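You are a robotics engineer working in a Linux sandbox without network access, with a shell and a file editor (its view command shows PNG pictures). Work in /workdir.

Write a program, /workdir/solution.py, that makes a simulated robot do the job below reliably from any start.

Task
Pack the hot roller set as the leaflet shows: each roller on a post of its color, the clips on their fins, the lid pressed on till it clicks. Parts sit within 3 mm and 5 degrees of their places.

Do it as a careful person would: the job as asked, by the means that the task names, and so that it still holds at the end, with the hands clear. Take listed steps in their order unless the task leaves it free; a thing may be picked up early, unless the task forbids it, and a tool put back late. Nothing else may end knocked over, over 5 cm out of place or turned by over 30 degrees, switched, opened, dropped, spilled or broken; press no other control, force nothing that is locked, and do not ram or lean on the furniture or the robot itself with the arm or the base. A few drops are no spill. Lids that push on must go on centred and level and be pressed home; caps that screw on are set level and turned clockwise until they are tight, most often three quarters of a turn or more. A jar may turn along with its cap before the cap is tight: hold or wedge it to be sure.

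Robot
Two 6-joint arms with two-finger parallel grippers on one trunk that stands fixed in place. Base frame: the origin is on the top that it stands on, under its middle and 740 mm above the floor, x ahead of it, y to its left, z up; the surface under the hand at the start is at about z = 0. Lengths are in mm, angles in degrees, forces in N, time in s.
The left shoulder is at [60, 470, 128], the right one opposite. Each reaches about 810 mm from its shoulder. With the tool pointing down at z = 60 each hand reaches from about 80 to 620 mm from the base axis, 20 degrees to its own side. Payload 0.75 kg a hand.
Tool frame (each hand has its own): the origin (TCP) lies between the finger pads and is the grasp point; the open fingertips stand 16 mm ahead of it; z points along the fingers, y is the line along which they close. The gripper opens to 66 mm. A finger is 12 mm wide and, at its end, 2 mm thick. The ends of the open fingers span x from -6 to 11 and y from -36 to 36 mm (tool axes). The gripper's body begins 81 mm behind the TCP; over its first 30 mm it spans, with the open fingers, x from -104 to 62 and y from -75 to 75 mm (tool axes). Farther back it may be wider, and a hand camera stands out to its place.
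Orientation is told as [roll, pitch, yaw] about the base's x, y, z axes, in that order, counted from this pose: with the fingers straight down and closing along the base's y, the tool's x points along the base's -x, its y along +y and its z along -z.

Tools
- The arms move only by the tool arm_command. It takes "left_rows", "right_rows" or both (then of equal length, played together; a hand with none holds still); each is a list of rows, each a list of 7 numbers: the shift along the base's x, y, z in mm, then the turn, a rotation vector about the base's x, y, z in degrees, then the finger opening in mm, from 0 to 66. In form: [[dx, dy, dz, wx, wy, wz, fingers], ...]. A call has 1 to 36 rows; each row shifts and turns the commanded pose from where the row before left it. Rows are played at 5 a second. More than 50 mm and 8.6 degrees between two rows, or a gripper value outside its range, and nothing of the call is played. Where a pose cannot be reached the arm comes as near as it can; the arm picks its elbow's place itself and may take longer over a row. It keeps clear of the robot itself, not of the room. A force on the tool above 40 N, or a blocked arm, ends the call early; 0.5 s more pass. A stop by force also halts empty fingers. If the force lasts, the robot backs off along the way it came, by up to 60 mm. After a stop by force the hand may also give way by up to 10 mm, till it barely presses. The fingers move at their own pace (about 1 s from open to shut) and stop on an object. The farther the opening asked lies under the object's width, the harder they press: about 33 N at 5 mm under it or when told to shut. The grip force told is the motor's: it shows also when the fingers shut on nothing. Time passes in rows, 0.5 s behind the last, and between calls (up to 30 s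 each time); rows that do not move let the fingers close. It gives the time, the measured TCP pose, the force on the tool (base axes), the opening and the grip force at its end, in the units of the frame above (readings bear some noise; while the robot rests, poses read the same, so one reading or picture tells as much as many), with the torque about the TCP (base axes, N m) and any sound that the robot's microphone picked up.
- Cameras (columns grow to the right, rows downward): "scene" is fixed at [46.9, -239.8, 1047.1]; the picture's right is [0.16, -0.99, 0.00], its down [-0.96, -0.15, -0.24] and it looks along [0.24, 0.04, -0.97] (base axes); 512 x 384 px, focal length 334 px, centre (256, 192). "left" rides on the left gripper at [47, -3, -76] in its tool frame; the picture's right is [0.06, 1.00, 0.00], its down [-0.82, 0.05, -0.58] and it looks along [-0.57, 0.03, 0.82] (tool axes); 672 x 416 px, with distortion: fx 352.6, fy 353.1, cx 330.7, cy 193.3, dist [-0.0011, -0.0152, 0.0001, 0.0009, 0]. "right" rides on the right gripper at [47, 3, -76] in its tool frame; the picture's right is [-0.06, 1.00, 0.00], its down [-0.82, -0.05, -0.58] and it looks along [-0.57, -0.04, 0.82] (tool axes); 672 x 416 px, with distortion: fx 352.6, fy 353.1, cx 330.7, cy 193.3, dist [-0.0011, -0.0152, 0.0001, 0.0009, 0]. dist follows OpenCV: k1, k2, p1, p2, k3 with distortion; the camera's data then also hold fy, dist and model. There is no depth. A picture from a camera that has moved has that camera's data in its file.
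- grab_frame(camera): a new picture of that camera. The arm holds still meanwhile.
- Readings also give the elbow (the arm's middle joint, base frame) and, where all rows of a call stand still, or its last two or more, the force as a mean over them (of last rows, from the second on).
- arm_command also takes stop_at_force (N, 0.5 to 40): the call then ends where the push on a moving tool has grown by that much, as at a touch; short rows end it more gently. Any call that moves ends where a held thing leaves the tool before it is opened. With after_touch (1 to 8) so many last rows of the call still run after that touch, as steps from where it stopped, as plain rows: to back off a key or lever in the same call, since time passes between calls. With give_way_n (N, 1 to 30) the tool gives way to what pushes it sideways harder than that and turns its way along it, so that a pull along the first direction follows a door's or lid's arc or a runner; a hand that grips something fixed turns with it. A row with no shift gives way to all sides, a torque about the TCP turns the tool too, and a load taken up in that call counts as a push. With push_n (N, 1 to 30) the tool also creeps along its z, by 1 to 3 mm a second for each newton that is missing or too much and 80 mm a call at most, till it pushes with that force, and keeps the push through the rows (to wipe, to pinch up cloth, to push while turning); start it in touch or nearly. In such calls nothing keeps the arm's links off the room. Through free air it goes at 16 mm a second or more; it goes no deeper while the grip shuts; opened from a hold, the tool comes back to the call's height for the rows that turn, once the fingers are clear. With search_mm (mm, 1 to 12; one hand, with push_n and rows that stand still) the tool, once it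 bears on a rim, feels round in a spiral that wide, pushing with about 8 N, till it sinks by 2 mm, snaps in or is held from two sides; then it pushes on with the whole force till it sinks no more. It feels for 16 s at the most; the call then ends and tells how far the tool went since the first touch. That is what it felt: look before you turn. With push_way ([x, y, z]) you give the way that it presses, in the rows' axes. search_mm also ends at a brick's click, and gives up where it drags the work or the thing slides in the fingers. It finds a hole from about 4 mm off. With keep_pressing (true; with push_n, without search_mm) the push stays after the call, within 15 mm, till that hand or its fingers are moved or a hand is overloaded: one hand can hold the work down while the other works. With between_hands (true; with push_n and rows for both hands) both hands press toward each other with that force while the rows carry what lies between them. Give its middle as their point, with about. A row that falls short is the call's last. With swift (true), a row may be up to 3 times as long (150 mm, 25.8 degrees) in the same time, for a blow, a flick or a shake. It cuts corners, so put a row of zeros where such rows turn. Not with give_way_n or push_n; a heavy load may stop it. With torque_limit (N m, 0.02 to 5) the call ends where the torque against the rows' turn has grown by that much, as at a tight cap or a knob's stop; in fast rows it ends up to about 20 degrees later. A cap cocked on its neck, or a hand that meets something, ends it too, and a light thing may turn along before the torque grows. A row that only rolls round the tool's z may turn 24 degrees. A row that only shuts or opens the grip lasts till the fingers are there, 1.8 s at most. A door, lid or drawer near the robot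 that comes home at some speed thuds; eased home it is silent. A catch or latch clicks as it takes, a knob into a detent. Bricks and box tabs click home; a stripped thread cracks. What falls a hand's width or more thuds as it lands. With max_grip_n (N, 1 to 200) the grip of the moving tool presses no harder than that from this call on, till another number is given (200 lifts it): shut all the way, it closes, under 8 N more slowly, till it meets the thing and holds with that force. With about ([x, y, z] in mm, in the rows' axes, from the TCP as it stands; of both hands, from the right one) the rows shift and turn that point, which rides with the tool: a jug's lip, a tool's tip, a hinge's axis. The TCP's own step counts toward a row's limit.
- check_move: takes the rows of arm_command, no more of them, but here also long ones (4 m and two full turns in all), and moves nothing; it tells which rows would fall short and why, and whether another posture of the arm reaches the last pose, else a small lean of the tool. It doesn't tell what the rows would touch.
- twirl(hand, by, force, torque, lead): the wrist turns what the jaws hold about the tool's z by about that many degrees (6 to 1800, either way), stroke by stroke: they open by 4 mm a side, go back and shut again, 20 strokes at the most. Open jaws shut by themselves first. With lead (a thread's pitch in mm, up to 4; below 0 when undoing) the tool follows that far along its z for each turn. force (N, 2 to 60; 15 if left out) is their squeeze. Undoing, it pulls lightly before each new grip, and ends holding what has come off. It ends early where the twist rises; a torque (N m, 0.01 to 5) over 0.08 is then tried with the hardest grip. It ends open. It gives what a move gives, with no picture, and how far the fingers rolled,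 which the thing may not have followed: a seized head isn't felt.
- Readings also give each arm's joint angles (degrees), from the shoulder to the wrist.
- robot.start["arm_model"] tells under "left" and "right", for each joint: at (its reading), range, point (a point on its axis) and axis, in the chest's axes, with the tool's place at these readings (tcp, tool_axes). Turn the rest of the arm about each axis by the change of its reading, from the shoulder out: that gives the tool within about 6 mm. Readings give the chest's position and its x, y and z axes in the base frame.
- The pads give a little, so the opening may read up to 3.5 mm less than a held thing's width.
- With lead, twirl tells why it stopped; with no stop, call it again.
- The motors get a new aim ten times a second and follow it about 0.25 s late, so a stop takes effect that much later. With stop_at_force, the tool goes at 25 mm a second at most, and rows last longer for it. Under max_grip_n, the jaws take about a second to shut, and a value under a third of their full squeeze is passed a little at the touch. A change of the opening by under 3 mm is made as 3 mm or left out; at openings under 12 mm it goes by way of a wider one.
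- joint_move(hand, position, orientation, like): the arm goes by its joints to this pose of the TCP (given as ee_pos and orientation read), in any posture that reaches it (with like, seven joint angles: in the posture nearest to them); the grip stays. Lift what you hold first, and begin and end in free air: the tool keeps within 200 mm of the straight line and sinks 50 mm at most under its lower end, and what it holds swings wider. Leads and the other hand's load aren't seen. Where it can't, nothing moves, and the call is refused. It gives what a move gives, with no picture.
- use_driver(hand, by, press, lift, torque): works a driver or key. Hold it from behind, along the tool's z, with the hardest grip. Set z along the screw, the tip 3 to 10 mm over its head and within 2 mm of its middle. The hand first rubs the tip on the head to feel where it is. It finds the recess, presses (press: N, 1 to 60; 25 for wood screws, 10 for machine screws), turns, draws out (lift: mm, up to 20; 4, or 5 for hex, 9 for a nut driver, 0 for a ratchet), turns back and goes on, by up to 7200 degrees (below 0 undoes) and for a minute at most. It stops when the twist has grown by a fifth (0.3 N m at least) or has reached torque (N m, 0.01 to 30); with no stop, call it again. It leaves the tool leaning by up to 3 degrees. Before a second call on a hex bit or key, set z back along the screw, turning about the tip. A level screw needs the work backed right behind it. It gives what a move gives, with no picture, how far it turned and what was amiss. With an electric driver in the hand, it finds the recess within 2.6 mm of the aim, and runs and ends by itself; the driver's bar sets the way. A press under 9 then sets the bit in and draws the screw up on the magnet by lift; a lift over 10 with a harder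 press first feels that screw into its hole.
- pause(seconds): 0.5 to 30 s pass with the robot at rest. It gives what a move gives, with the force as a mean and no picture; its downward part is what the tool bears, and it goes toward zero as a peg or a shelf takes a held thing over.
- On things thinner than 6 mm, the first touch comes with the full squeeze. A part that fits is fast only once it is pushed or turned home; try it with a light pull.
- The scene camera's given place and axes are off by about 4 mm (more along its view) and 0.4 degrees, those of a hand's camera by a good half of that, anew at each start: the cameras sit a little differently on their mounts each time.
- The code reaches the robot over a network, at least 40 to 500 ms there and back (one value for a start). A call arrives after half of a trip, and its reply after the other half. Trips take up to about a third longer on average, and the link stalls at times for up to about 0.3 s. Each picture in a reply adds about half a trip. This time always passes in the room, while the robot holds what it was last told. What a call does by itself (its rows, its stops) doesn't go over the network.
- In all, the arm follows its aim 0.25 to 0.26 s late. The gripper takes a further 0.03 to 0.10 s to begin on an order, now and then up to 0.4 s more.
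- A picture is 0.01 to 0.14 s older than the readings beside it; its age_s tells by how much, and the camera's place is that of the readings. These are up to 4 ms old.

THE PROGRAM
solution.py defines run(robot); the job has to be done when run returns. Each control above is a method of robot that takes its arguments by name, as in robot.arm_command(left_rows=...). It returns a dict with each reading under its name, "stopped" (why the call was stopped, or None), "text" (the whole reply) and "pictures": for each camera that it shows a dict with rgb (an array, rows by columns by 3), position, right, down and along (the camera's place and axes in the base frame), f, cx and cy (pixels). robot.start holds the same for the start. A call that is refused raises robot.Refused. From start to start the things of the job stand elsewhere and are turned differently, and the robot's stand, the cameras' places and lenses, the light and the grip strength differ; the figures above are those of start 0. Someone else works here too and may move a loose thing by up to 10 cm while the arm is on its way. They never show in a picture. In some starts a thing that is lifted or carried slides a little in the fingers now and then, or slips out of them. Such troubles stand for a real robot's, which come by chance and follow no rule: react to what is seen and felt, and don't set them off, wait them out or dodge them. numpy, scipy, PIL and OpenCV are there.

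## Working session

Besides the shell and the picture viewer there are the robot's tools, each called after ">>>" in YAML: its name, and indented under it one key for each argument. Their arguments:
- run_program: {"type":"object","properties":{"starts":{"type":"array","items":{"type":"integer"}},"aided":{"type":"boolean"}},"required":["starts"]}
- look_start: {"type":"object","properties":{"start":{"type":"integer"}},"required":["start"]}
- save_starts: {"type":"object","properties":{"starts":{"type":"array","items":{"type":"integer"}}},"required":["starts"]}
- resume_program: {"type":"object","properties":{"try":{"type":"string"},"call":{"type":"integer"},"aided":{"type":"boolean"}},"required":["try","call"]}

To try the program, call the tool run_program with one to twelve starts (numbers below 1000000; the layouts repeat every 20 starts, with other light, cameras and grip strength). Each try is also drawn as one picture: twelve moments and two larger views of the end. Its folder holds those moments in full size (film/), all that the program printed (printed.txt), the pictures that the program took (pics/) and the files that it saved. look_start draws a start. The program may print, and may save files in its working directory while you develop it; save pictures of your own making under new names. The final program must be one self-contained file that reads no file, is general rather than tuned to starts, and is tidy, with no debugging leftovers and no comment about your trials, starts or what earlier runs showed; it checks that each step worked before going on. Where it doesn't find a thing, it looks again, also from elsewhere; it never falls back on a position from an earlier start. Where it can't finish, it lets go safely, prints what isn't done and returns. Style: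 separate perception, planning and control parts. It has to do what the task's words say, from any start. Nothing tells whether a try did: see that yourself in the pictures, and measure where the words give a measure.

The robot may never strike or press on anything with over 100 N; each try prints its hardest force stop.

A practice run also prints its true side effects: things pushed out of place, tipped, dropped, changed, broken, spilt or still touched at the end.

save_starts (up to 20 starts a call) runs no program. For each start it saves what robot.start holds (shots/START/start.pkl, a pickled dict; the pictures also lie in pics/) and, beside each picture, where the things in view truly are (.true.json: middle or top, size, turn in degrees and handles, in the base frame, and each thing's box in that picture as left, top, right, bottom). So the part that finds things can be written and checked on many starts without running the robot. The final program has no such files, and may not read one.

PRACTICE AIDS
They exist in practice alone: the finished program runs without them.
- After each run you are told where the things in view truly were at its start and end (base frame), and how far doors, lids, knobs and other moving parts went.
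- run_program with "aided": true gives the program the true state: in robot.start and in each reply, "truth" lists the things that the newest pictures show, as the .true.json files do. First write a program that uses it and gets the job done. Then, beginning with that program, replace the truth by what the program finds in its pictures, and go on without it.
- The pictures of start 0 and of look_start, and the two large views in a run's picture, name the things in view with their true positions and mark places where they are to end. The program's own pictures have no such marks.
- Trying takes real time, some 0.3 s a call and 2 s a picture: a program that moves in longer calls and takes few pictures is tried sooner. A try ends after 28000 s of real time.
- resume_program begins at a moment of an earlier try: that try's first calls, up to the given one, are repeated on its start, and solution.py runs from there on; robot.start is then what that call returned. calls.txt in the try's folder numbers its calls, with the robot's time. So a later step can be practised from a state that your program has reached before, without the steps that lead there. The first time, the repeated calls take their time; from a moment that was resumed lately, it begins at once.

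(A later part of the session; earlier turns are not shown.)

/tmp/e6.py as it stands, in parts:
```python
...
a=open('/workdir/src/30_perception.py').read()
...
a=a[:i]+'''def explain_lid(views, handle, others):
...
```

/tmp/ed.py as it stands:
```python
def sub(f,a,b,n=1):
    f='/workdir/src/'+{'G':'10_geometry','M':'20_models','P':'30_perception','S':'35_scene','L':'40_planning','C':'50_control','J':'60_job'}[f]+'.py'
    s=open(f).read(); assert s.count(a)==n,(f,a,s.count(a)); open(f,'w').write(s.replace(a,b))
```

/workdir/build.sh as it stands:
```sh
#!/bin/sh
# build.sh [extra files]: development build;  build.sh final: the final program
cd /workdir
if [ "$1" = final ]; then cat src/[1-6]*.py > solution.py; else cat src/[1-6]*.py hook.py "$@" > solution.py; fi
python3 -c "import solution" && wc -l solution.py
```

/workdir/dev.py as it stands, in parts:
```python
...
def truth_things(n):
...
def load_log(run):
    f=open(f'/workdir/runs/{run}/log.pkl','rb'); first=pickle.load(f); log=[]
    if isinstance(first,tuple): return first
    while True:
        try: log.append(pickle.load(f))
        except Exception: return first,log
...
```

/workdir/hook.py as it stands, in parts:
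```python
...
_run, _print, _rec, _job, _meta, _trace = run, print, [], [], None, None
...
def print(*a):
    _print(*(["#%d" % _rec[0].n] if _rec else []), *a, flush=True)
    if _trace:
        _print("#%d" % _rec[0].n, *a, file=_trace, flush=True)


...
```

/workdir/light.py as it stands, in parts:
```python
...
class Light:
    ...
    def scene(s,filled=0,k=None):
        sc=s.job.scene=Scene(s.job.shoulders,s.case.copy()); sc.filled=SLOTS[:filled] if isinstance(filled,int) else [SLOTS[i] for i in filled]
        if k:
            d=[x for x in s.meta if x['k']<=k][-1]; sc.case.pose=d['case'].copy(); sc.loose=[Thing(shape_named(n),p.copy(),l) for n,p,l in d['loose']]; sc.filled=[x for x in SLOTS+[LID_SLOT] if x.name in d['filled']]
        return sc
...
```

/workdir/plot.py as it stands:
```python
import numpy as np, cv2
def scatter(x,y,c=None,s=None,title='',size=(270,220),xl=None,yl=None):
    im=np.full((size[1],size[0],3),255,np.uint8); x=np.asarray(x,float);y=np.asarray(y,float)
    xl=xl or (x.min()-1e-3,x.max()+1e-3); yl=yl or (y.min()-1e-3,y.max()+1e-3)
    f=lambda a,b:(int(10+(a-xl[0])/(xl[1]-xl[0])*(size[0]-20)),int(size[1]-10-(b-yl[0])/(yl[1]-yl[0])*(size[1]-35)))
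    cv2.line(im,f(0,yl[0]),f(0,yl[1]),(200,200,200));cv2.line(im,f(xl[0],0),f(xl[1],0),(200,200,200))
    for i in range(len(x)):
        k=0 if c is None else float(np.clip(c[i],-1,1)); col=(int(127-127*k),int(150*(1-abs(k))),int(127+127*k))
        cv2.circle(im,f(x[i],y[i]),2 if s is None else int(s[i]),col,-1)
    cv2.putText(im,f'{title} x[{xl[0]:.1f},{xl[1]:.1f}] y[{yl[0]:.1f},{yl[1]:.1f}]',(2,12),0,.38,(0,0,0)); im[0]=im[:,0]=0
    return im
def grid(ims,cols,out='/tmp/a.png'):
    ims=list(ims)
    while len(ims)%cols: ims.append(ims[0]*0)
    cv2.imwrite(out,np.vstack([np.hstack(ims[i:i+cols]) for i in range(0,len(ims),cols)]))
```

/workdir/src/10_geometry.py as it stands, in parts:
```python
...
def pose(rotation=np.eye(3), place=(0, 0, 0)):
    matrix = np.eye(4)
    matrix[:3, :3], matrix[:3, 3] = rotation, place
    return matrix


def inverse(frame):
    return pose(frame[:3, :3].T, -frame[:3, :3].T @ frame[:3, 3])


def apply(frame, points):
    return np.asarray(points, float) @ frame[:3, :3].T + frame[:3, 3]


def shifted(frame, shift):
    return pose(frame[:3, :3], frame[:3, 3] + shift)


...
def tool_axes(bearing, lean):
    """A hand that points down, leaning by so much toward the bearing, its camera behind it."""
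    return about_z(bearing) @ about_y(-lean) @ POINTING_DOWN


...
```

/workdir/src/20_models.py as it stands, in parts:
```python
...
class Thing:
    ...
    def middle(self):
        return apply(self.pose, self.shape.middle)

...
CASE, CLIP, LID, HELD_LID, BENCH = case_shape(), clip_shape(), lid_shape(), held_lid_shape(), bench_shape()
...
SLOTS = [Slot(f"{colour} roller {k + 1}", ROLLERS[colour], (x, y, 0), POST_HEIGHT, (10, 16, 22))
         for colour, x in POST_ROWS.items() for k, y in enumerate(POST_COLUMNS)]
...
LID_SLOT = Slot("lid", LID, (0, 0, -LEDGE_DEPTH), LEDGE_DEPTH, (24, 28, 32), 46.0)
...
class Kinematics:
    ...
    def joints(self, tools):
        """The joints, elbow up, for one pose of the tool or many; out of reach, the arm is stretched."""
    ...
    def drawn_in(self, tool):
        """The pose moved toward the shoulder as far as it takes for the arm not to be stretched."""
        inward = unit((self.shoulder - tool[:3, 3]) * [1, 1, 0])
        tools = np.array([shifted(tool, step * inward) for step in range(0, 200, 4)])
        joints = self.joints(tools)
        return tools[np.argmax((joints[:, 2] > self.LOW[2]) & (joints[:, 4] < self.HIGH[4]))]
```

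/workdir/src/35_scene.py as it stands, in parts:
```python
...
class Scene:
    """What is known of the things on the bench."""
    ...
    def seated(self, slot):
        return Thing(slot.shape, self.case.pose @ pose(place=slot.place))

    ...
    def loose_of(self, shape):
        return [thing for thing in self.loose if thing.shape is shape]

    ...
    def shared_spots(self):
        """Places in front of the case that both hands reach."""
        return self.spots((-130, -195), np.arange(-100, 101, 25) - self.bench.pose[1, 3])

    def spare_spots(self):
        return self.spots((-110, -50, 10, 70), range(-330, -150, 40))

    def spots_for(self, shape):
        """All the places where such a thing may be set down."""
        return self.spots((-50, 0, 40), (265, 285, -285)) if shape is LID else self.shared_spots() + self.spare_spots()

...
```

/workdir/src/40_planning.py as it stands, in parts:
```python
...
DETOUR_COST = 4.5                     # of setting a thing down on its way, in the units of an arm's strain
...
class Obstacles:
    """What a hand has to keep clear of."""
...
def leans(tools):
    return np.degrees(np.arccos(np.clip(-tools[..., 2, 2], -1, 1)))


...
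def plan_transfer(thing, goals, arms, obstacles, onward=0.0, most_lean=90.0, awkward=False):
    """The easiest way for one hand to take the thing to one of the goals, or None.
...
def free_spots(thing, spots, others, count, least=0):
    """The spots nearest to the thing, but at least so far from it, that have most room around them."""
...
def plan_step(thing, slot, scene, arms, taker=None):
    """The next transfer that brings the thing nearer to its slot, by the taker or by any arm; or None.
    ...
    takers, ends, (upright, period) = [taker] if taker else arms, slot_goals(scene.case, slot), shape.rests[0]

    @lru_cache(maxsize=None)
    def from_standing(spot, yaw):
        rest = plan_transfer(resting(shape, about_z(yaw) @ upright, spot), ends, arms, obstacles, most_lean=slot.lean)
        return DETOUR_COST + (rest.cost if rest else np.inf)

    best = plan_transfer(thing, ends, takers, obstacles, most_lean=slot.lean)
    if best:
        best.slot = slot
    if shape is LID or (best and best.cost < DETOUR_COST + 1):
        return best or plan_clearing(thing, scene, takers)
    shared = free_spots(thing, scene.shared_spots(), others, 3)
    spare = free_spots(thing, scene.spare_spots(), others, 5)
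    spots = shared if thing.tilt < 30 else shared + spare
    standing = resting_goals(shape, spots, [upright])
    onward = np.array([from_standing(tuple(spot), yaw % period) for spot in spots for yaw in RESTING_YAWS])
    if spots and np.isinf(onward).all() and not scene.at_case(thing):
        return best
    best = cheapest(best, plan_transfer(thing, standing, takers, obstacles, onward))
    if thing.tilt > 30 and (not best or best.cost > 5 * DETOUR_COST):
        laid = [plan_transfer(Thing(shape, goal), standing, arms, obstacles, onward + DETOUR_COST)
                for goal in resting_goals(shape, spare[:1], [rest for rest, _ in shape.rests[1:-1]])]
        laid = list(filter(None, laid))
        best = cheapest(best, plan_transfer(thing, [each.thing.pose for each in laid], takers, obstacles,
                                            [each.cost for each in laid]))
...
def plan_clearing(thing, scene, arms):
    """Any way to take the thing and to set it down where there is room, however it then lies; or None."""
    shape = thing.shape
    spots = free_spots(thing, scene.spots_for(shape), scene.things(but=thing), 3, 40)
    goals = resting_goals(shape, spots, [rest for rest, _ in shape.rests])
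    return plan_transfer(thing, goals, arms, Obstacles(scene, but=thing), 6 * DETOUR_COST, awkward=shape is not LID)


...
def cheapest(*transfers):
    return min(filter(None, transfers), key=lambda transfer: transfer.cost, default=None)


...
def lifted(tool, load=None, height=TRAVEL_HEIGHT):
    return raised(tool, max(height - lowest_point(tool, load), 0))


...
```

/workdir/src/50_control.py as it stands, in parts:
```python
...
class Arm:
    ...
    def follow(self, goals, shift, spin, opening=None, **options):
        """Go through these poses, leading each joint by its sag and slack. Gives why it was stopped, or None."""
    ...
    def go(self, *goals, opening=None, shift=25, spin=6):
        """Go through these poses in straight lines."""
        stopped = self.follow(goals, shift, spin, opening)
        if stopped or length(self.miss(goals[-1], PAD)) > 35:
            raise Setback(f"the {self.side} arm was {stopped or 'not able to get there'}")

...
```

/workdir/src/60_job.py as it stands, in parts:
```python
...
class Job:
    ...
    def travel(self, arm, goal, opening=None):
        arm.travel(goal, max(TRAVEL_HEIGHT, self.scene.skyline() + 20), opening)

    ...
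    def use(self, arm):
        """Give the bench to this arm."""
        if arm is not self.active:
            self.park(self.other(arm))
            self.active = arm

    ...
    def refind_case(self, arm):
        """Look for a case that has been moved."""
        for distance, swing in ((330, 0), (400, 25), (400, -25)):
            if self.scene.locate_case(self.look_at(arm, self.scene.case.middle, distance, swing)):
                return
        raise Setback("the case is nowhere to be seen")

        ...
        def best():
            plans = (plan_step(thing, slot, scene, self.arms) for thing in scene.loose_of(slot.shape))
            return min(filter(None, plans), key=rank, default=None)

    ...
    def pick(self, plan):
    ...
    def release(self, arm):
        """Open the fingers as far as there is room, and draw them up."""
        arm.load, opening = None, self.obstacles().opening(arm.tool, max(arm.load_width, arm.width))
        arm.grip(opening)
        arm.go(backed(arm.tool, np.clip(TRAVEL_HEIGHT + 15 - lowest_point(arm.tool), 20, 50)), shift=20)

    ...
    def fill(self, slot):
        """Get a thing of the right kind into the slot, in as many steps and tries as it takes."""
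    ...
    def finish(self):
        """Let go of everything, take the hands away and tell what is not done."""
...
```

```bash
cd /workdir && cat > /tmp/pl2.py <<'EOF'
exec(open('/workdir/dev.py').read())
import time
class R: pass
Y0={**{n:-30 for n in(0,1,3,6,7,9,15,18)},9:-80,12:-80,**{n:20 for n in(5,10,13,16,19)},**{n:70 for n in(2,4,11,14,17)},8:120}
for spec in sys.argv[1:]:
    n,y,*x=map(int,spec.split(':')); x=x[0] if x else 358
    r=R(); r.start=pickle.load(open(f'/workdir/shots/{n}/start.pkl','rb')); job=Job(r)
    sc=job.scene=Scene(job.shoulders,pose(place=[x,y,51.4])); sc.loose=truth_things(n); out=[]; t0=time.time()
    for t in sc.loose: t.pose=shifted(t.pose,[x-358,y-Y0[n],0])
    for slot in SLOTS+[LID_SLOT]:
        o=''
        for _ in range(4):
            p=cheapest(*(plan_step(t,slot,sc,job.arms) for t in sc.loose_of(slot.shape)))
            if not p: o+='NONE'+str([t.middle.round().tolist() for t in sc.loose_of(slot.shape)]); break
            q=p.arm.kinematics.joints(p.arm.kinematics.drawn_in(lifted(p.goal@p.grip,Thing(p.thing.shape,inverse(p.grip)))))
            o+=f"{p.arm.side[0]}{p.cost:.0f}/{leans(p.goal@p.grip):.0f}/{q[2]:.0f} "; sc.loose.remove(p.thing)
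            if p.slot: sc.filled.append(slot); break
            sc.loose.append(Thing(p.thing.shape,p.goal))
        out.append(o.strip())
    print(spec,' | '.join(out),round(time.time()-t0),flush=True)
EOF
(python3 /tmp/pl2.py 12:-130 1:-130 3:-130 7:-180 > /tmp/o1.txt 2>&1 & python3 /tmp/pl2.py 2:170 11:170 14:220 1:-30:408 11:70:408 1:-30:308 > /tmp/o2.txt 2>&1; wait); cat /tmp/o1.txt /tmp/o2.txt
```

```text
12:-130 r1/20/57 | r1/15/60 | r1/5/57 | r1/15/60 | r2/5/58 | r2/0/64 | r2/10/62 | r2/0/62 | r2/10/81 | r2/5/74 | r2/10/58 | r4/20/75 | l27/10/74 l27/5/61 l27/5/70 l27/5/61 6
1:-130 r1/20/57 | r1/15/60 | r1/5/57 | r1/15/60 | r2/5/58 | r2/5/68 | r2/10/62 | r2/0/62 | r3/20/57 | r2/0/77 | r3/15/54 | r5/10/80 | l28/10/71 l27/5/61 l27/5/70 l27/5/61 6
3:-130 r1/20/56 | r1/15/60 | r1/5/57 | r1/15/60 | r2/5/58 | r2/5/68 | r2/10/61 | r2/0/62 | r2/10/81 | r2/0/77 | r2/5/63 | r2/5/83 | l27/0/60 l27/5/61 l27/5/70 l27/5/61 5
7:-180 r1/10/56 | r1/5/59 | r1/0/63 | r1/5/60 | r2/0/65 | r2/15/64 | r2/0/63 | r2/10/82 | r2/15/94 | r1/0/85 | r2/10/67 | r3/15/85 | r8/45/92 6
2:170 r6/25/56 l1/0/70 | r7/25/56 l1/5/59 | r7/30/55 l1/5/59 | l3/30/106 | r7/25/57 l2/0/74 | r8/30/63 l2/0/66 | l5/35/116 | r8/30/55 l2/5/78 | r8/30/55 l2/5/70 | l3/15/67 | l4/10/53 | NONE[] | l1/0/59 24
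11:170 l2/30/98 | r6/20/58 l1/5/59 | r10/35/61 l1/5/59 | l2/20/98 | r7/20/58 l2/0/74 | r7/20/58 l2/0/66 | l2/15/100 | r7/20/58 l2/5/78 | r7/20/58 l2/5/70 | l3/15/67 | l6/15/57 | r8/0/64 l3/15/74 | l1/0/59 26
14:220 l2/30/103 | r7/30/55 l1/5/68 | r7/30/54 l1/5/60 | l4/35/115 | r8/30/54 l2/0/82 | r8/0/72 l3/20/88 | l2/10/102 | l5/25/104 | l5/25/98 | l2/0/68 | l2/0/56 | l3/10/82 | l1/0/68 17
1:-30:408 r7/0/67 l2/30/54 | r4/35/50 | r2/30/54 | r4/35/49 | r3/30/55 | r3/25/59 | r4/30/51 | r3/25/56 | r2/15/55 | r2/10/53 | r6/20/51 | l8/5/70 r3/15/67 | l9/45/45 11
11:70:408 r6/5/58 l1/15/57 | r9/5/58 l5/20/45 | r15/30/80 l7/30/45 | r6/10/57 l1/10/63 | r7/15/63 l2/15/57 | r7/35/43 | l5/35/96 | r7/5/58 l2/15/67 | r4/35/53 | r10/35/44 | r20/35/42 | r7/35/52 | l4/30/53 37
1:-30:308 r3/30/52 | r2/25/58 | r1/15/56 | r2/25/53 | r2/20/59 | r2/10/57 | r3/25/59 | r2/15/59 | r4/5/51 | r2/0/65 | r4/20/71 | l11/15/84 r4/15/80 | l4/30/49 10
```

```bash
cd /workdir && cat > /tmp/e3.py <<'EOF'
exec(open('/tmp/ed.py').read())
sub('L','''    if best:
        best.slot = slot
    if shape is LID or (best and best.cost < DETOUR_COST + 1):
        return best or plan_clearing(thing, scene, takers)
    shared = free_spots(thing, scene.shared_spots(), others, 3)
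    spare = free_spots(thing, scene.spare_spots(), others, 5)
    spots = shared if thing.tilt < 30 else shared + spare
''','''    if best:
        best.slot = slot
        if best.cost < (4 * DETOUR_COST if shape is LID else DETOUR_COST + 1):
            return best
    spare = free_spots(thing, scene.spare_spots(), others, 5)
    if shape is LID:
        spots = free_spots(thing, scene.spots_for(LID), others, 9)
    else:
        spots = free_spots(thing, scene.shared_spots(), others, 3) + (spare if thing.tilt > 30 else [])
''')
EOF
python3 /tmp/e3.py && ./build.sh && sed -n '/^def plan_step/,/^def plan_clearing/p' src/40_planning.py && (python3 /tmp/pl2.py 12:-130 1:-130 3:-130 9:-130 6:-130 > /tmp/o1.txt 2>&1 & python3 /tmp/pl2.py 12:-80 9:-80 1:-80 3:-80 6:-80 7:-80 0:-80 > /tmp/o2.txt 2>&1; wait); cat /tmp/o1.txt /tmp/o2.txt | sed 's/ .*|/ /'
```

```text
2252 solution.py
def plan_step(thing, slot, scene, arms, taker=None):
    """The next transfer that brings the thing nearer to its slot, by the taker or by any arm; or None.

    If no hand can well take it straight there, it is stood upright where that is easier. If that
    is hard too, it is first laid down so that it is easy, or else just moved into the clear.
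    While the slot is blocked, only a thing that lies at the case is worth moving.
    """
    shape, others, obstacles = thing.shape, scene.things(but=thing), Obstacles(scene, but=thing)
    takers, ends, (upright, period) = [taker] if taker else arms, slot_goals(scene.case, slot), shape.rests[0]

    @lru_cache(maxsize=None)
    def from_standing(spot, yaw):
        rest = plan_transfer(resting(shape, about_z(yaw) @ upright, spot), ends, arms, obstacles, most_lean=slot.lean)
        return DETOUR_COST + (rest.cost if rest else np.inf)

    best = plan_transfer(thing, ends, takers, obstacles, most_lean=slot.lean)
    if best:
        best.slot = slot
        if best.cost < (4 * DETOUR_COST if shape is LID else DETOUR_COST + 1):
            return best
    spare = free_spots(thing, scene.spare_spots(), others, 5)
    if shape is LID:
        spots = free_spots(thing, scene.spots_for(LID), others, 9)
    else:
        spots = free_spots(thing, scene.shared_spots(), others, 3) + (spare if thing.tilt > 30 else [])
    standing = resting_goals(shape, spots, [upright])
    onward = np.array([from_standing(tuple(spot), yaw % period) for spot in spots for yaw in RESTING_YAWS])
    if spots and np.isinf(onward).all() and not scene.at_case(thing):
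        return best
    best = cheapest(best, plan_transfer(thing, standing, takers, obstacles, onward))
    if thing.tilt > 30 and (not best or best.cost > 5 * DETOUR_COST):
        laid = [plan_transfer(Thing(shape, goal), standing, arms, obstacles, onward + DETOUR_COST)
                for goal in resting_goals(shape, spare[:1], [rest for rest, _ in shape.rests[1:-1]])]
        laid = list(filter(None, laid))
        best = cheapest(best, plan_transfer(thing, [each.thing.pose for each in laid], takers, obstacles,
                                            [each.cost for each in laid]))
    return best or plan_clearing(thing, scene, takers)


def plan_clearing(thing, scene, arms):
12:-130  l15/10/65 r9/45/87 6
1:-130  l16/10/65 r9/45/87 6
3:-130  l15/0/61 r9/45/87 5
9:-130  l15/5/63 r9/45/87 6
6:-130  l15/0/61 r9/45/87 11
12:-80  l10/45/42 5
9:-80  l10/45/42 5
1:-80  l10/45/42 7
3:-80  l10/45/42 4
6:-80  l10/45/42 7
7:-80  l10/45/42 6
0:-80  l10/45/42 16
```

```bash
cd /workdir && grep -E 'check\(\[12\]|lid' runs/022_start232/trace.txt | grep -v update | tail -8 | cut -c1-160; grep -E 'check\(\[12\]' runs/022_start252/trace.txt runs/021_start229/trace.txt; cat dev_lid.py; tail -5 runs/022_start232/calls.txt
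```

```text
0-39 survey()  | teal[478,-206,42]t0 teal[350,-394,42]t0 teal[455,-417,41]t0 purple[479,-313,41]t0 purple[406,-242,41]t0 purple[525,-396,41]t0 pink[402,-290,41]
321-323 check([12] right 0) 
323-323 choose(lid) <l10 lid[405,199,61]t0 lean 45>45 w15 SLOT>
323-328 inspect(<l10 lid[405,199,61]t0 lean 45>45 w15 SLOT> lid) <l11 lid[405,198,59]t0 lean 45>45 w15 SLOT>
328-334 pick(<l11 lid[406,197,60]t0 lean 45>45 w15 SLOT>) 
337-345 seat(left lid [363,-82,44]) 
334-347 insert(left lid [364,-79,44]) 
runs/022_start252/trace.txt:321-323 check([12] right 0) 
runs/021_start229/trace.txt:348-350 check([12] right 0) 


def DEV(robot, drops=2):
    """the job as it is; then the lid is let fall on its way a few times"""
    rng = np.random.default_rng(int(abs(robot.start["right_ee_pos"][0]) * 10))
    armed, left = [False], [drops]
    send, insert = Arm.send, Job.insert

    def my_insert(job, arm, slot, goal):
        armed[0] = slot is LID_SLOT and left[0] > 0
        left[0] -= armed[0]
        return insert(job, arm, slot, goal)

    def my_send(arm, rows, **options):
        if armed[0] and arm.load and len(rows) <= 30:
            armed[0] = False
            k = max(2, int(len(rows) * min(1, rng.uniform(0.35, 1.3))))
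            rest = (rows[k:] + [[0] * 7] * 2)[:2]
            arm.note(robot.arm_command(**{f"{arm.side}_rows": rows[:k] + [r[:6] + [min(arm.width + 20, 66)] for r in rest] + [[0] * 6 + [min(arm.width + 20, 66)]]}))
            print("DROP", arm.load.shape.name, arm.carried.middle.round())
            return send(arm, [[0] * 7] * 2)
        return send(arm, rows, **options)

    Arm.send, Job.insert = my_send, my_insert
    _run(robot)
345 545.5 s arm_command
346 546.8 s arm_command
347 548.0 s arm_command
348 552.3 s arm_command
349 553.1 s arm_command
```

```bash
cd /workdir && cat > /tmp/mk.py <<'EOF'
exec(open('/workdir/light.py').read())
l=Light('022_start232'); d=[x for x in l.meta if x['k']<=323][-1]
state=dict(cal={h:(v.tolist(),b.tolist()) for h,(v,b) in d['cal'].items()},case=d['case'].tolist(),lid=[p.tolist() for n,p,s in d['loose'] if n=='lid'][0],
  model={k:{a:np.array(b).tolist() for a,b in v.items()} for k,v in l.start['arm_model'].items()},chest=list(map(float,l.start['chest position'])),mount={a.side:a.mount.tolist() for a in l.job.arms},
  reads={k:np.array(v).tolist() for k,v in [e[2] for e in l.log[:323] if e[0]=='arm_command'][-1].items() if k.startswith(('left_','right_'))})
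open('/workdir/dev_push.py','w').write('''

STATE = %r


def DEV(robot):
    """drag the packed case 50 mm to the right, then put on the lid"""
    pictures = {side: robot.grab_frame(camera=side)["pictures"][side] for side in ("left", "right")}
    robot.start = dict(STATE["reads"], arm_model={k: {a: np.array(b) for a, b in v.items()} for k, v in STATE["model"].items()}, pictures=pictures, **{"chest position": STATE["chest"]})
    job = Job(robot); _job.append(job)
    for arm in job.arms:
        arm.calibration.values, arm.balance = map(np.array, STATE["cal"][arm.side]); arm.mount = np.array(STATE["mount"][arm.side])
    sc = job.scene = Scene(job.shoulders, np.array(STATE["case"])); sc.filled = list(SLOTS); sc.loose = [Thing(LID, np.array(STATE["lid"]))]
    slot, arm = SLOTS[5], job.right; job.active = arm
    thing = sc.seated(slot); sc.filled.remove(slot); sc.loose.append(thing)
    plan = plan_transfer(thing, [thing.pose], [arm], Obstacles(sc, thing))
    job.pick(plan)
    arm.follow([shifted(arm.tool, [0, -62, -4])], 4, 2)
    arm.follow([shifted(arm.tool, [0, 4, 0])], 4, 2)
    job.release(arm); sc.filled.append(slot)
    sc.case.pose = shifted(sc.case.pose, [0, -50, 0]); job.refind_case(arm); print("case", sc.case.middle.round())
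    sc.bench.pose[1, 3] = sc.case.pose[1, 3]
    job.fill(LID_SLOT); job.finish()
''' % state)
EOF
python3 /tmp/mk.py && ./build.sh dev_push.py
```

```text
2275 solution.py
```

>>> resume_program:
  try: "runs/022_start232"
  call: 323

```text
start 232: the program ran to its end; ended at 518 s after 9 calls; force stops 0; side effects: none; picture: runs/023_start232/film.png
truly, at the start (base frame, mm): large hot roller middle [469.0, -209.0, 41.0], turned -128.0 degrees; large hot roller middle [344.0, -394.0, 42.0], turned 109.0 degrees; large hot roller middle [448.0, -416.0, 42.0], turned 170.0 degrees; medium hot roller middle [470.0, -314.0, 41.0], turned -82.0 degrees; medium hot roller middle [397.0, -245.0, 41.0], turned -90.0 degrees; medium hot roller middle [517.0, -395.0, 42.0], turned -144.0 degrees; small hot roller middle [394.0, -292.0, 41.0], turned -149.0 degrees; small hot roller middle [311.0, -322.0, 41.0], turned 161.0 degrees; small hot roller middle [331.0, -227.0, 41.0], turned 38.0 degrees; roller clip middle [181.0, -304.0, 24.0], turned 84.0 degrees; roller clip middle [175.0, -240.0, 23.0], turned 84.0 degrees; roller clip middle [267.0, -411.0, 29.0], turned 5.0 degrees; roller case lid middle [398.0, 198.0, 59.0], turned -84.0 degrees; bamboo drain grid middle [450.0, 478.0, 19.0], turned -2.0 degrees; lavender guest soap middle [417.0, 380.0, 19.0], turned -86.0 degrees; lavender guest soap middle [483.0, 380.0, 19.0], turned -93.0 degrees
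truly, at the end (base frame, mm): large hot roller middle [399.0, -14.0, 83.0], turned -97.0 degrees; large hot roller middle [399.0, -56.0, 83.0], turned 162.0 degrees; large hot roller middle [400.0, -98.0, 83.0], turned -129.0 degrees; medium hot roller middle [349.0, -56.0, 83.0], turned -46.0 degrees; medium hot roller middle [350.0, -98.0, 83.0], turned -3.0 degrees; medium hot roller middle [350.0, -15.0, 83.0], turned -99.0 degrees; small hot roller middle [306.0, -57.0, 83.0], turned -128.0 degrees; small hot roller middle [306.0, -15.0, 83.0], turned 174.0 degrees; small hot roller middle [306.0, -99.0, 83.0], turned 90.0 degrees; roller clip middle [307.0, -153.0, 70.0], turned 91.0 degrees; roller clip middle [355.0, -154.0, 70.0], turned 90.0 degrees; roller clip middle [402.0, -153.0, 70.0], turned -90.0 degrees; roller case lid middle [398.0, 198.0, 59.0], turned -85.0 degrees; hot roller case middle [356.0, -85.0, 52.0], turned -90.0 degrees; roller board middle [358.0, -81.0, 5.0], turned -90.0 degrees; hot roller leaflet middle [644.0, -142.0, 133.0], turned -89.0 degrees
#9 Traceback (most recent call last):
  File "solution.py", line 2248, in run
    DEV(rec) if "DEV" in globals() else _run(rec)
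    ~~~^^^^^
  File "solution.py", line 2270, in DEV
    arm.follow([shifted(arm.tool, [0, -62, -4])], 4, 2)
    ~~~~~~~~~~^^^^^^^^^^^^^^^^^^^^^^^^^^^^^^^^^^^^^^^^^
  File "solution.py", line 1675, in follow
    stopped = self.send(rows_along(commands, self.opening), **options)
  File "solution.py", line 1660, in send
    raise Setback(f"the {self.load.shape.name} slipped out of the hand")
<run_path>.Setback: the purple roller slipped out of the hand

#9 t 517.9 cpu 2
```

```bash
cd /workdir && python3 - <<'EOF'
s=open('/tmp/mk.py').read()
a=s.index("    slot, arm = SLOTS[5]"); b=s.index("    sc.case.pose = shifted")
s=s[:a]+'''    arm = job.left; job.active = job.right; job.use(arm)
    tool = pose(tool_axes(-90, 20), apply(sc.case.pose, [0, 122, 0]) + [0, 0, -12])
    tool = pose(tool_axes(-90, 12), apply(sc.case.pose, [-5.7, 108, 50]))
    job.travel(arm, lifted(tool), 0); arm.go(tool, shift=10); arm.go(tool)
    arm.follow([shifted(tool, [0, -70, 0])], 4, 2)
    arm.follow([shifted(arm.tool, [0, 12, 0]), shifted(arm.tool, [0, 12, 70])], 8, 2)
'''+s[b:]
open('/tmp/mk.py','w').write(s)
EOF
python3 /tmp/mk.py && ./build.sh dev_push.py
```

```text
2274 solution.py
```

>>> resume_program:
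  try: "runs/022_start232"
  call: 323

```text
start 232: the program ran to its end; ended at 630 s after 69 calls; force stops 0; side effects: none; picture: runs/024_start232/film.png
truly, at the start (base frame, mm): large hot roller middle [469.0, -209.0, 41.0], turned -128.0 degrees; large hot roller middle [344.0, -394.0, 42.0], turned 109.0 degrees; large hot roller middle [448.0, -416.0, 42.0], turned 170.0 degrees; medium hot roller middle [470.0, -314.0, 41.0], turned -82.0 degrees; medium hot roller middle [397.0, -245.0, 41.0], turned -90.0 degrees; medium hot roller middle [517.0, -395.0, 42.0], turned -144.0 degrees; small hot roller middle [394.0, -292.0, 41.0], turned -149.0 degrees; small hot roller middle [311.0, -322.0, 41.0], turned 161.0 degrees; small hot roller middle [331.0, -227.0, 41.0], turned 38.0 degrees; roller clip middle [181.0, -304.0, 24.0], turned 84.0 degrees; roller clip middle [175.0, -240.0, 23.0], turned 84.0 degrees; roller clip middle [267.0, -411.0, 29.0], turned 5.0 degrees; roller case lid middle [398.0, 198.0, 59.0], turned -84.0 degrees; bamboo drain grid middle [450.0, 478.0, 19.0], turned -2.0 degrees; lavender guest soap middle [417.0, 380.0, 19.0], turned -86.0 degrees; lavender guest soap middle [483.0, 380.0, 19.0], turned -93.0 degrees
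truly, at the end (base frame, mm): large hot roller middle [409.0, -52.0, 83.0], turned -97.0 degrees; large hot roller middle [408.0, -94.0, 83.0], turned 162.0 degrees; large hot roller middle [408.0, -135.0, 83.0], turned -130.0 degrees; medium hot roller middle [359.0, -93.0, 83.0], turned -47.0 degrees; medium hot roller middle [358.0, -135.0, 83.0], turned -65.0 degrees; medium hot roller middle [359.0, -51.0, 83.0], turned -103.0 degrees; small hot roller middle [315.0, -93.0, 83.0], turned -129.0 degrees; small hot roller middle [316.0, -51.0, 83.0], turned 173.0 degrees; small hot roller middle [314.0, -134.0, 83.0], turned 89.0 degrees; roller clip middle [316.0, -189.0, 70.0], turned 89.0 degrees; roller clip middle [362.0, -190.0, 70.0], turned 89.0 degrees; roller clip middle [410.0, -190.0, 70.0], turned -91.0 degrees; roller case lid middle [364.0, -121.0, 94.0], turned -91.0 degrees; blue guest towel middle [348.0, -602.0, 22.0], its own corners [[424.0, -700.0, 3.0], [329.0, -637.0, 3.0], [217.0, -639.0, 35.0], [402.0, -454.0, 12.0]], 30% lying open; bamboo drain grid middle [450.0, 478.0, 19.0], turned -2.0 degrees; soap board middle [563.0, 430.0, 4.0], turned -90.0 degrees
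#10 case [ 370. -122.   53.]
#41 lid: the lid slipped out of the hand
#69 The set is packed and shut.
#69 t 629.7 cpu 14
```

```bash
cd /workdir && grep -v update runs/024_start232/trace.txt | cut -c1-170; cat > /tmp/t5.py <<'EOF'
exec(open('/workdir/dev.py').read())
st,log=load_log('024_start232')
for k,(n,a,r) in enumerate(log,1):
    if 34<=k<=44 and n!='grab_frame':
        h='left' if 'left_rows' in a else 'right'
        print(k,h,len(a[h+'_rows']),r[h+'_ee_pos'],r[h+'_orientation'],r[h+'_width'],r[h+'_ft_force'],(r['stopped'] or '')[:70],r.get('heard'))
EOF
python3 /tmp/t5.py
```

```text
8-10 refind_case(left) 
#10 case [ 370. -122.   53.]
10-10 choose(lid) <l16 lid[405,199,61]t0 lean 0>0 w15 to lid[314,143,60]t0>
10-14 inspect(<l16 lid[405,199,61]t0 lean 0>0 w15 to lid[314,143,60]t0> lid) <l16 lid[406,197,60]t0 lean 5>5 w15 to lid[314,143,60]t0>
14-20 pick(<l16 lid[407,195,60]t0 lean 5>5 w15 to lid[314,143,60]t0>) 
20-29 set_down(left [314,143,9]) 
29-29 choose(lid) <r11 lid[314,143,60]t0 lean 45>45 w15 SLOT>
29-34 inspect(<r11 lid[314,143,60]t0 lean 45>45 w15 SLOT> lid) <r11 lid[313,145,59]t0 lean 45>45 w15 SLOT>
34-40 pick(<r11 lid[313,145,59]t0 lean 45>45 w15 SLOT>) 
40-41 insert(right lid [370,-122,44]) !the lid slipped out of the hand
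#41 lid: the lid slipped out of the hand
43-45 find_fallen(right lid[317,140,194]t0) 
45-45 choose(lid) <r11 lid[311,144,59]t0 lean 45>45 w15 SLOT>
45-49 inspect(<r11 lid[311,144,59]t0 lean 45>45 w15 SLOT> lid) <r11 lid[312,144,58]t0 lean 45>45 w15 SLOT>
49-55 pick(<r11 lid[313,144,60]t0 lean 45>45 w15 SLOT>) 
58-65 seat(right lid [370,-120,44]) 
55-67 insert(right lid [370,-122,44]) 
#69 The set is packed and shut.
#69 t 629.7 cpu 14
35 right 6 [301.3, 143.9, 142.3] [-1.2, -44.2, 61.7] 35.2 [-2.4, -1.9, 1.0]  None
37 right 1 [303.6, 145.0, 139.8] [-1.2, -44.7, 61.3] 35.2 [-0.1, 1.8, 0.5]  None
38 right 7 [303.7, 144.9, 120.2] [-1.2, -45.0, 61.5] 35.2 [-1.1, 0.9, 1.6]  None
39 right 4 [303.5, 145.3, 110.3] [-1.1, -44.8, 61.5] 35.2 [-0.6, 0.2, 0.9]  None
40 right 2 [303.6, 145.4, 108.5] [-0.9, -44.6, 61.3] 15.6 [-2.0, -4.9, 3.4]  None
41 right 21 [309.4, 140.8, 242.8] [-1.2, -44.6, 61.3] 0.0 [-0.7, 0.5, 0.4] stopped in row 6 (right hand): the held thing left the tool; the comma None
42 right 2 [309.4, 140.8, 242.8] [-1.2, -44.6, 61.3] 35.2 [-0.4, -0.4, -0.7]  None
43 right 3 [311.6, 143.5, 250.4] [-1.7, -43.8, 61.3] 35.2 [-2.4, -6.5, -1.9]  None
44 right 7 [240.3, -30.5, 307.7] [-0.9, -20.2, 67.0] 66.0 [1.6, 4.3, 2.3]  None
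```

View /workdir/runs/024_start232/film.png

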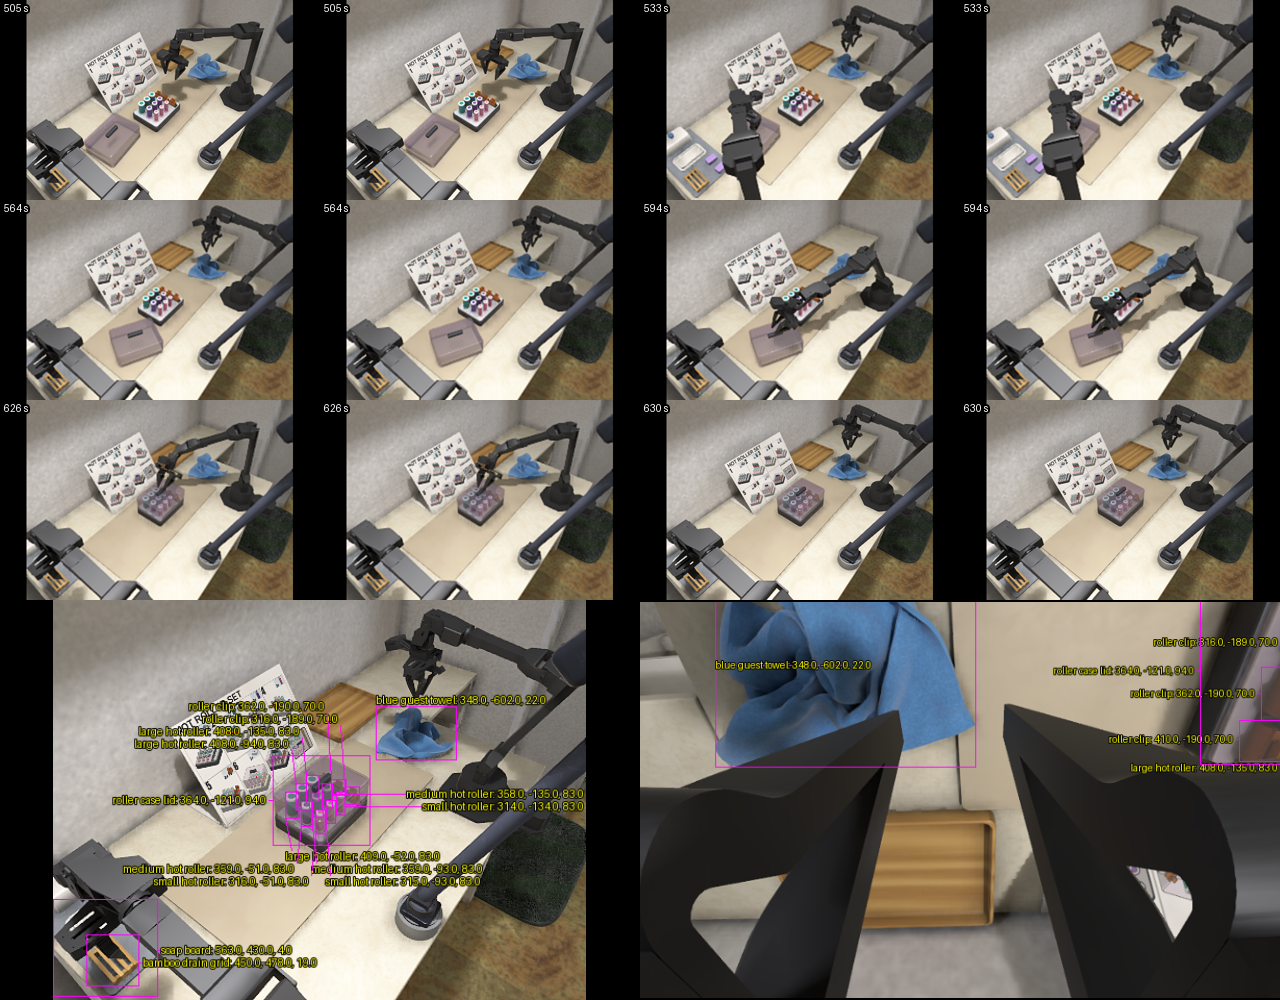

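```bash
cd /workdir && for r in runs/01[2-9]_* runs/02[0-2]_*; do a=$(grep -c 'lid slipped' $r/printed.txt); b=$(grep -c 'DROP lid' $r/printed.txt); c=$(grep -c 'slipped' $r/printed.txt); d=$(grep -c 'DROP' $r/printed.txt); [ $((c-d)) -gt 0 ] && echo $(basename $r) lid $((a-b)) all $((c-d)); done; ls -d runs/01[2-9]_* runs/02[0-2]_* | wc -l; grep -h 'pick(<.* lid' runs/02[0-2]_*/trace.txt | grep -o 'lean [0-9]*' | sort | uniq -c
```

```text
014_start125 lid 0 all 1
014_start133 lid 0 all 1
014_start135 lid 0 all 1
014_start137 lid 0 all 2
018_start141 lid 0 all 1
018_start148 lid 0 all 1
018_start149 lid 0 all 3
018_start160 lid 0 all 1
019_start164 lid 0 all 2
019_start171 lid 0 all 1
019_start172 lid 0 all 1
020_start187 lid 0 all 2
020_start194 lid 1 all 1
022_start236 lid 0 all 1
022_start258 lid 0 all 1
86
      2 lean 10
      1 lean 11
      2 lean 15
      6 lean 20
      2 lean 25
      7 lean 30
      8 lean 35
      5 lean 40
      3 lean 45
```

```bash
cd /workdir && sed -i "s/l=Light('022_start232'); d=\[x for x in l.meta if x\['k'\]<=323\]/K=int(sys.argv[2]); l=Light(sys.argv[1]); d=[x for x in l.meta if x['k']<=K]/; s/l.log\[:323\]/l.log[:K]/; s/\[0, -70, 0\]/[0, -78, 0]/" /tmp/mk.py && python3 /tmp/mk.py 022_start252 323 && ./build.sh dev_push.py
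```

```text
2274 solution.py
```

>>> resume_program:
  try: "runs/022_start252"
  call: 323

```text
start 252: the program ran to its end; ended at 589 s after 55 calls; force stops 0; side effects: none; picture: runs/025_start252/film.png
truly, at the start (base frame, mm): large hot roller middle [469.0, -209.0, 41.0], turned -128.0 degrees; large hot roller middle [344.0, -394.0, 42.0], turned 109.0 degrees; large hot roller middle [448.0, -416.0, 42.0], turned 170.0 degrees; medium hot roller middle [470.0, -314.0, 41.0], turned -82.0 degrees; medium hot roller middle [397.0, -245.0, 41.0], turned -90.0 degrees; medium hot roller middle [517.0, -395.0, 42.0], turned -144.0 degrees; small hot roller middle [394.0, -292.0, 41.0], turned -149.0 degrees; small hot roller middle [311.0, -322.0, 41.0], turned 161.0 degrees; small hot roller middle [331.0, -227.0, 41.0], turned 38.0 degrees; roller clip middle [181.0, -304.0, 24.0], turned 84.0 degrees; roller clip middle [175.0, -240.0, 23.0], turned 84.0 degrees; roller clip middle [267.0, -411.0, 29.0], turned 5.0 degrees; roller case lid middle [398.0, 198.0, 59.0], turned -84.0 degrees; bamboo drain grid middle [450.0, 478.0, 19.0], turned -2.0 degrees; lavender guest soap middle [417.0, 380.0, 19.0], turned -86.0 degrees; lavender guest soap middle [483.0, 380.0, 19.0], turned -93.0 degrees
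truly, at the end (base frame, mm): large hot roller middle [412.0, -58.0, 83.0], turned -106.0 degrees; large hot roller middle [411.0, -100.0, 83.0], turned 151.0 degrees; large hot roller middle [409.0, -142.0, 83.0], turned -139.0 degrees; medium hot roller middle [360.0, -98.0, 83.0], turned -42.0 degrees; medium hot roller middle [359.0, -140.0, 83.0], turned -59.0 degrees; medium hot roller middle [362.0, -56.0, 83.0], turned -82.0 degrees; small hot roller middle [318.0, -55.0, 83.0], turned -136.0 degrees; small hot roller middle [317.0, -97.0, 83.0], turned 169.0 degrees; small hot roller middle [315.0, -139.0, 83.0], turned 86.0 degrees; roller clip middle [362.0, -195.0, 70.0], turned 88.0 degrees; roller clip middle [316.0, -194.0, 70.0], turned 88.0 degrees; roller clip middle [410.0, -197.0, 70.0], turned -92.0 degrees; roller case lid middle [366.0, -127.0, 94.0], turned -92.0 degrees; blue guest towel middle [348.0, -601.0, 22.0], its own corners [[424.0, -700.0, 3.0], [329.0, -637.0, 3.0], [217.0, -639.0, 35.0], [402.0, -454.0, 12.0]], 31% lying open; lavender guest soap middle [417.0, 380.0, 19.0], turned -86.0 degrees; bamboo drain grid middle [450.0, 478.0, 19.0], turned -2.0 degrees
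#11 case [ 372. -126.   53.]
#55 The set is packed and shut.
#55 t 588.9 cpu 12
```

```bash
cd /workdir && rm -rf old/src_final && cp -r src old/src_final && ./build.sh final && python3 /tmp/unused.py && grep -nE 'open\(|pickle|truth|import ' solution.py; tail -32 solution.py
```

```text
2156 solution.py
unused def run
print 2110 print(f"{slot.name}: {setback}")
print 2128 print(f"On a last look, {setback}")
print 2144 print(reason)
print 2146 print("Not in place: " + ", ".join(slot.name for slot in missing) if missing else "The set is packed and shut.")
print 2154 print(f"Cannot go on: {reason}")
6:from contextlib import contextmanager, suppress
7:from copy import copy
8:from dataclasses import dataclass, replace
9:from functools import lru_cache, partial
10:from itertools import product
12:import cv2
13:import numpy as np
14:from scipy.optimize import least_squares
15:from scipy.spatial import ConvexHull
16:from scipy.spatial.transform import Rotation
            try:
                self.check(SLOTS, self.right, 0)
            except Setback as setback:
                print(f"On a last look, {setback}")
            else:
                return self.fill(LID_SLOT)

    def let_go(self, arm):
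        """Lower what the hand still holds onto whatever lies under it."""
        if arm.holding:
            arm.feel(raised(arm.tool, -arm.carried.lowest - 10), 5)
            self.release(arm)

    def finish(self):
        """Let go of everything, take the hands away and tell what is not done."""
        for step in (self.free_hand, *(partial(each, arm) for arm in self.arms for each in (self.let_go, self.park))):
            try:
                step()
            except (Setback, self.left.robot.Refused) as reason:
                print(reason)
        missing = self.missing(SLOTS + [LID_SLOT])
        print("Not in place: " + ", ".join(slot.name for slot in missing) if missing else "The set is packed and shut.")


def run(robot):
    job = Job(robot)
    try:
        job.do()
    except (Setback, robot.Refused) as reason:
        print(f"Cannot go on: {reason}")
    finally:
        job.finish()
```

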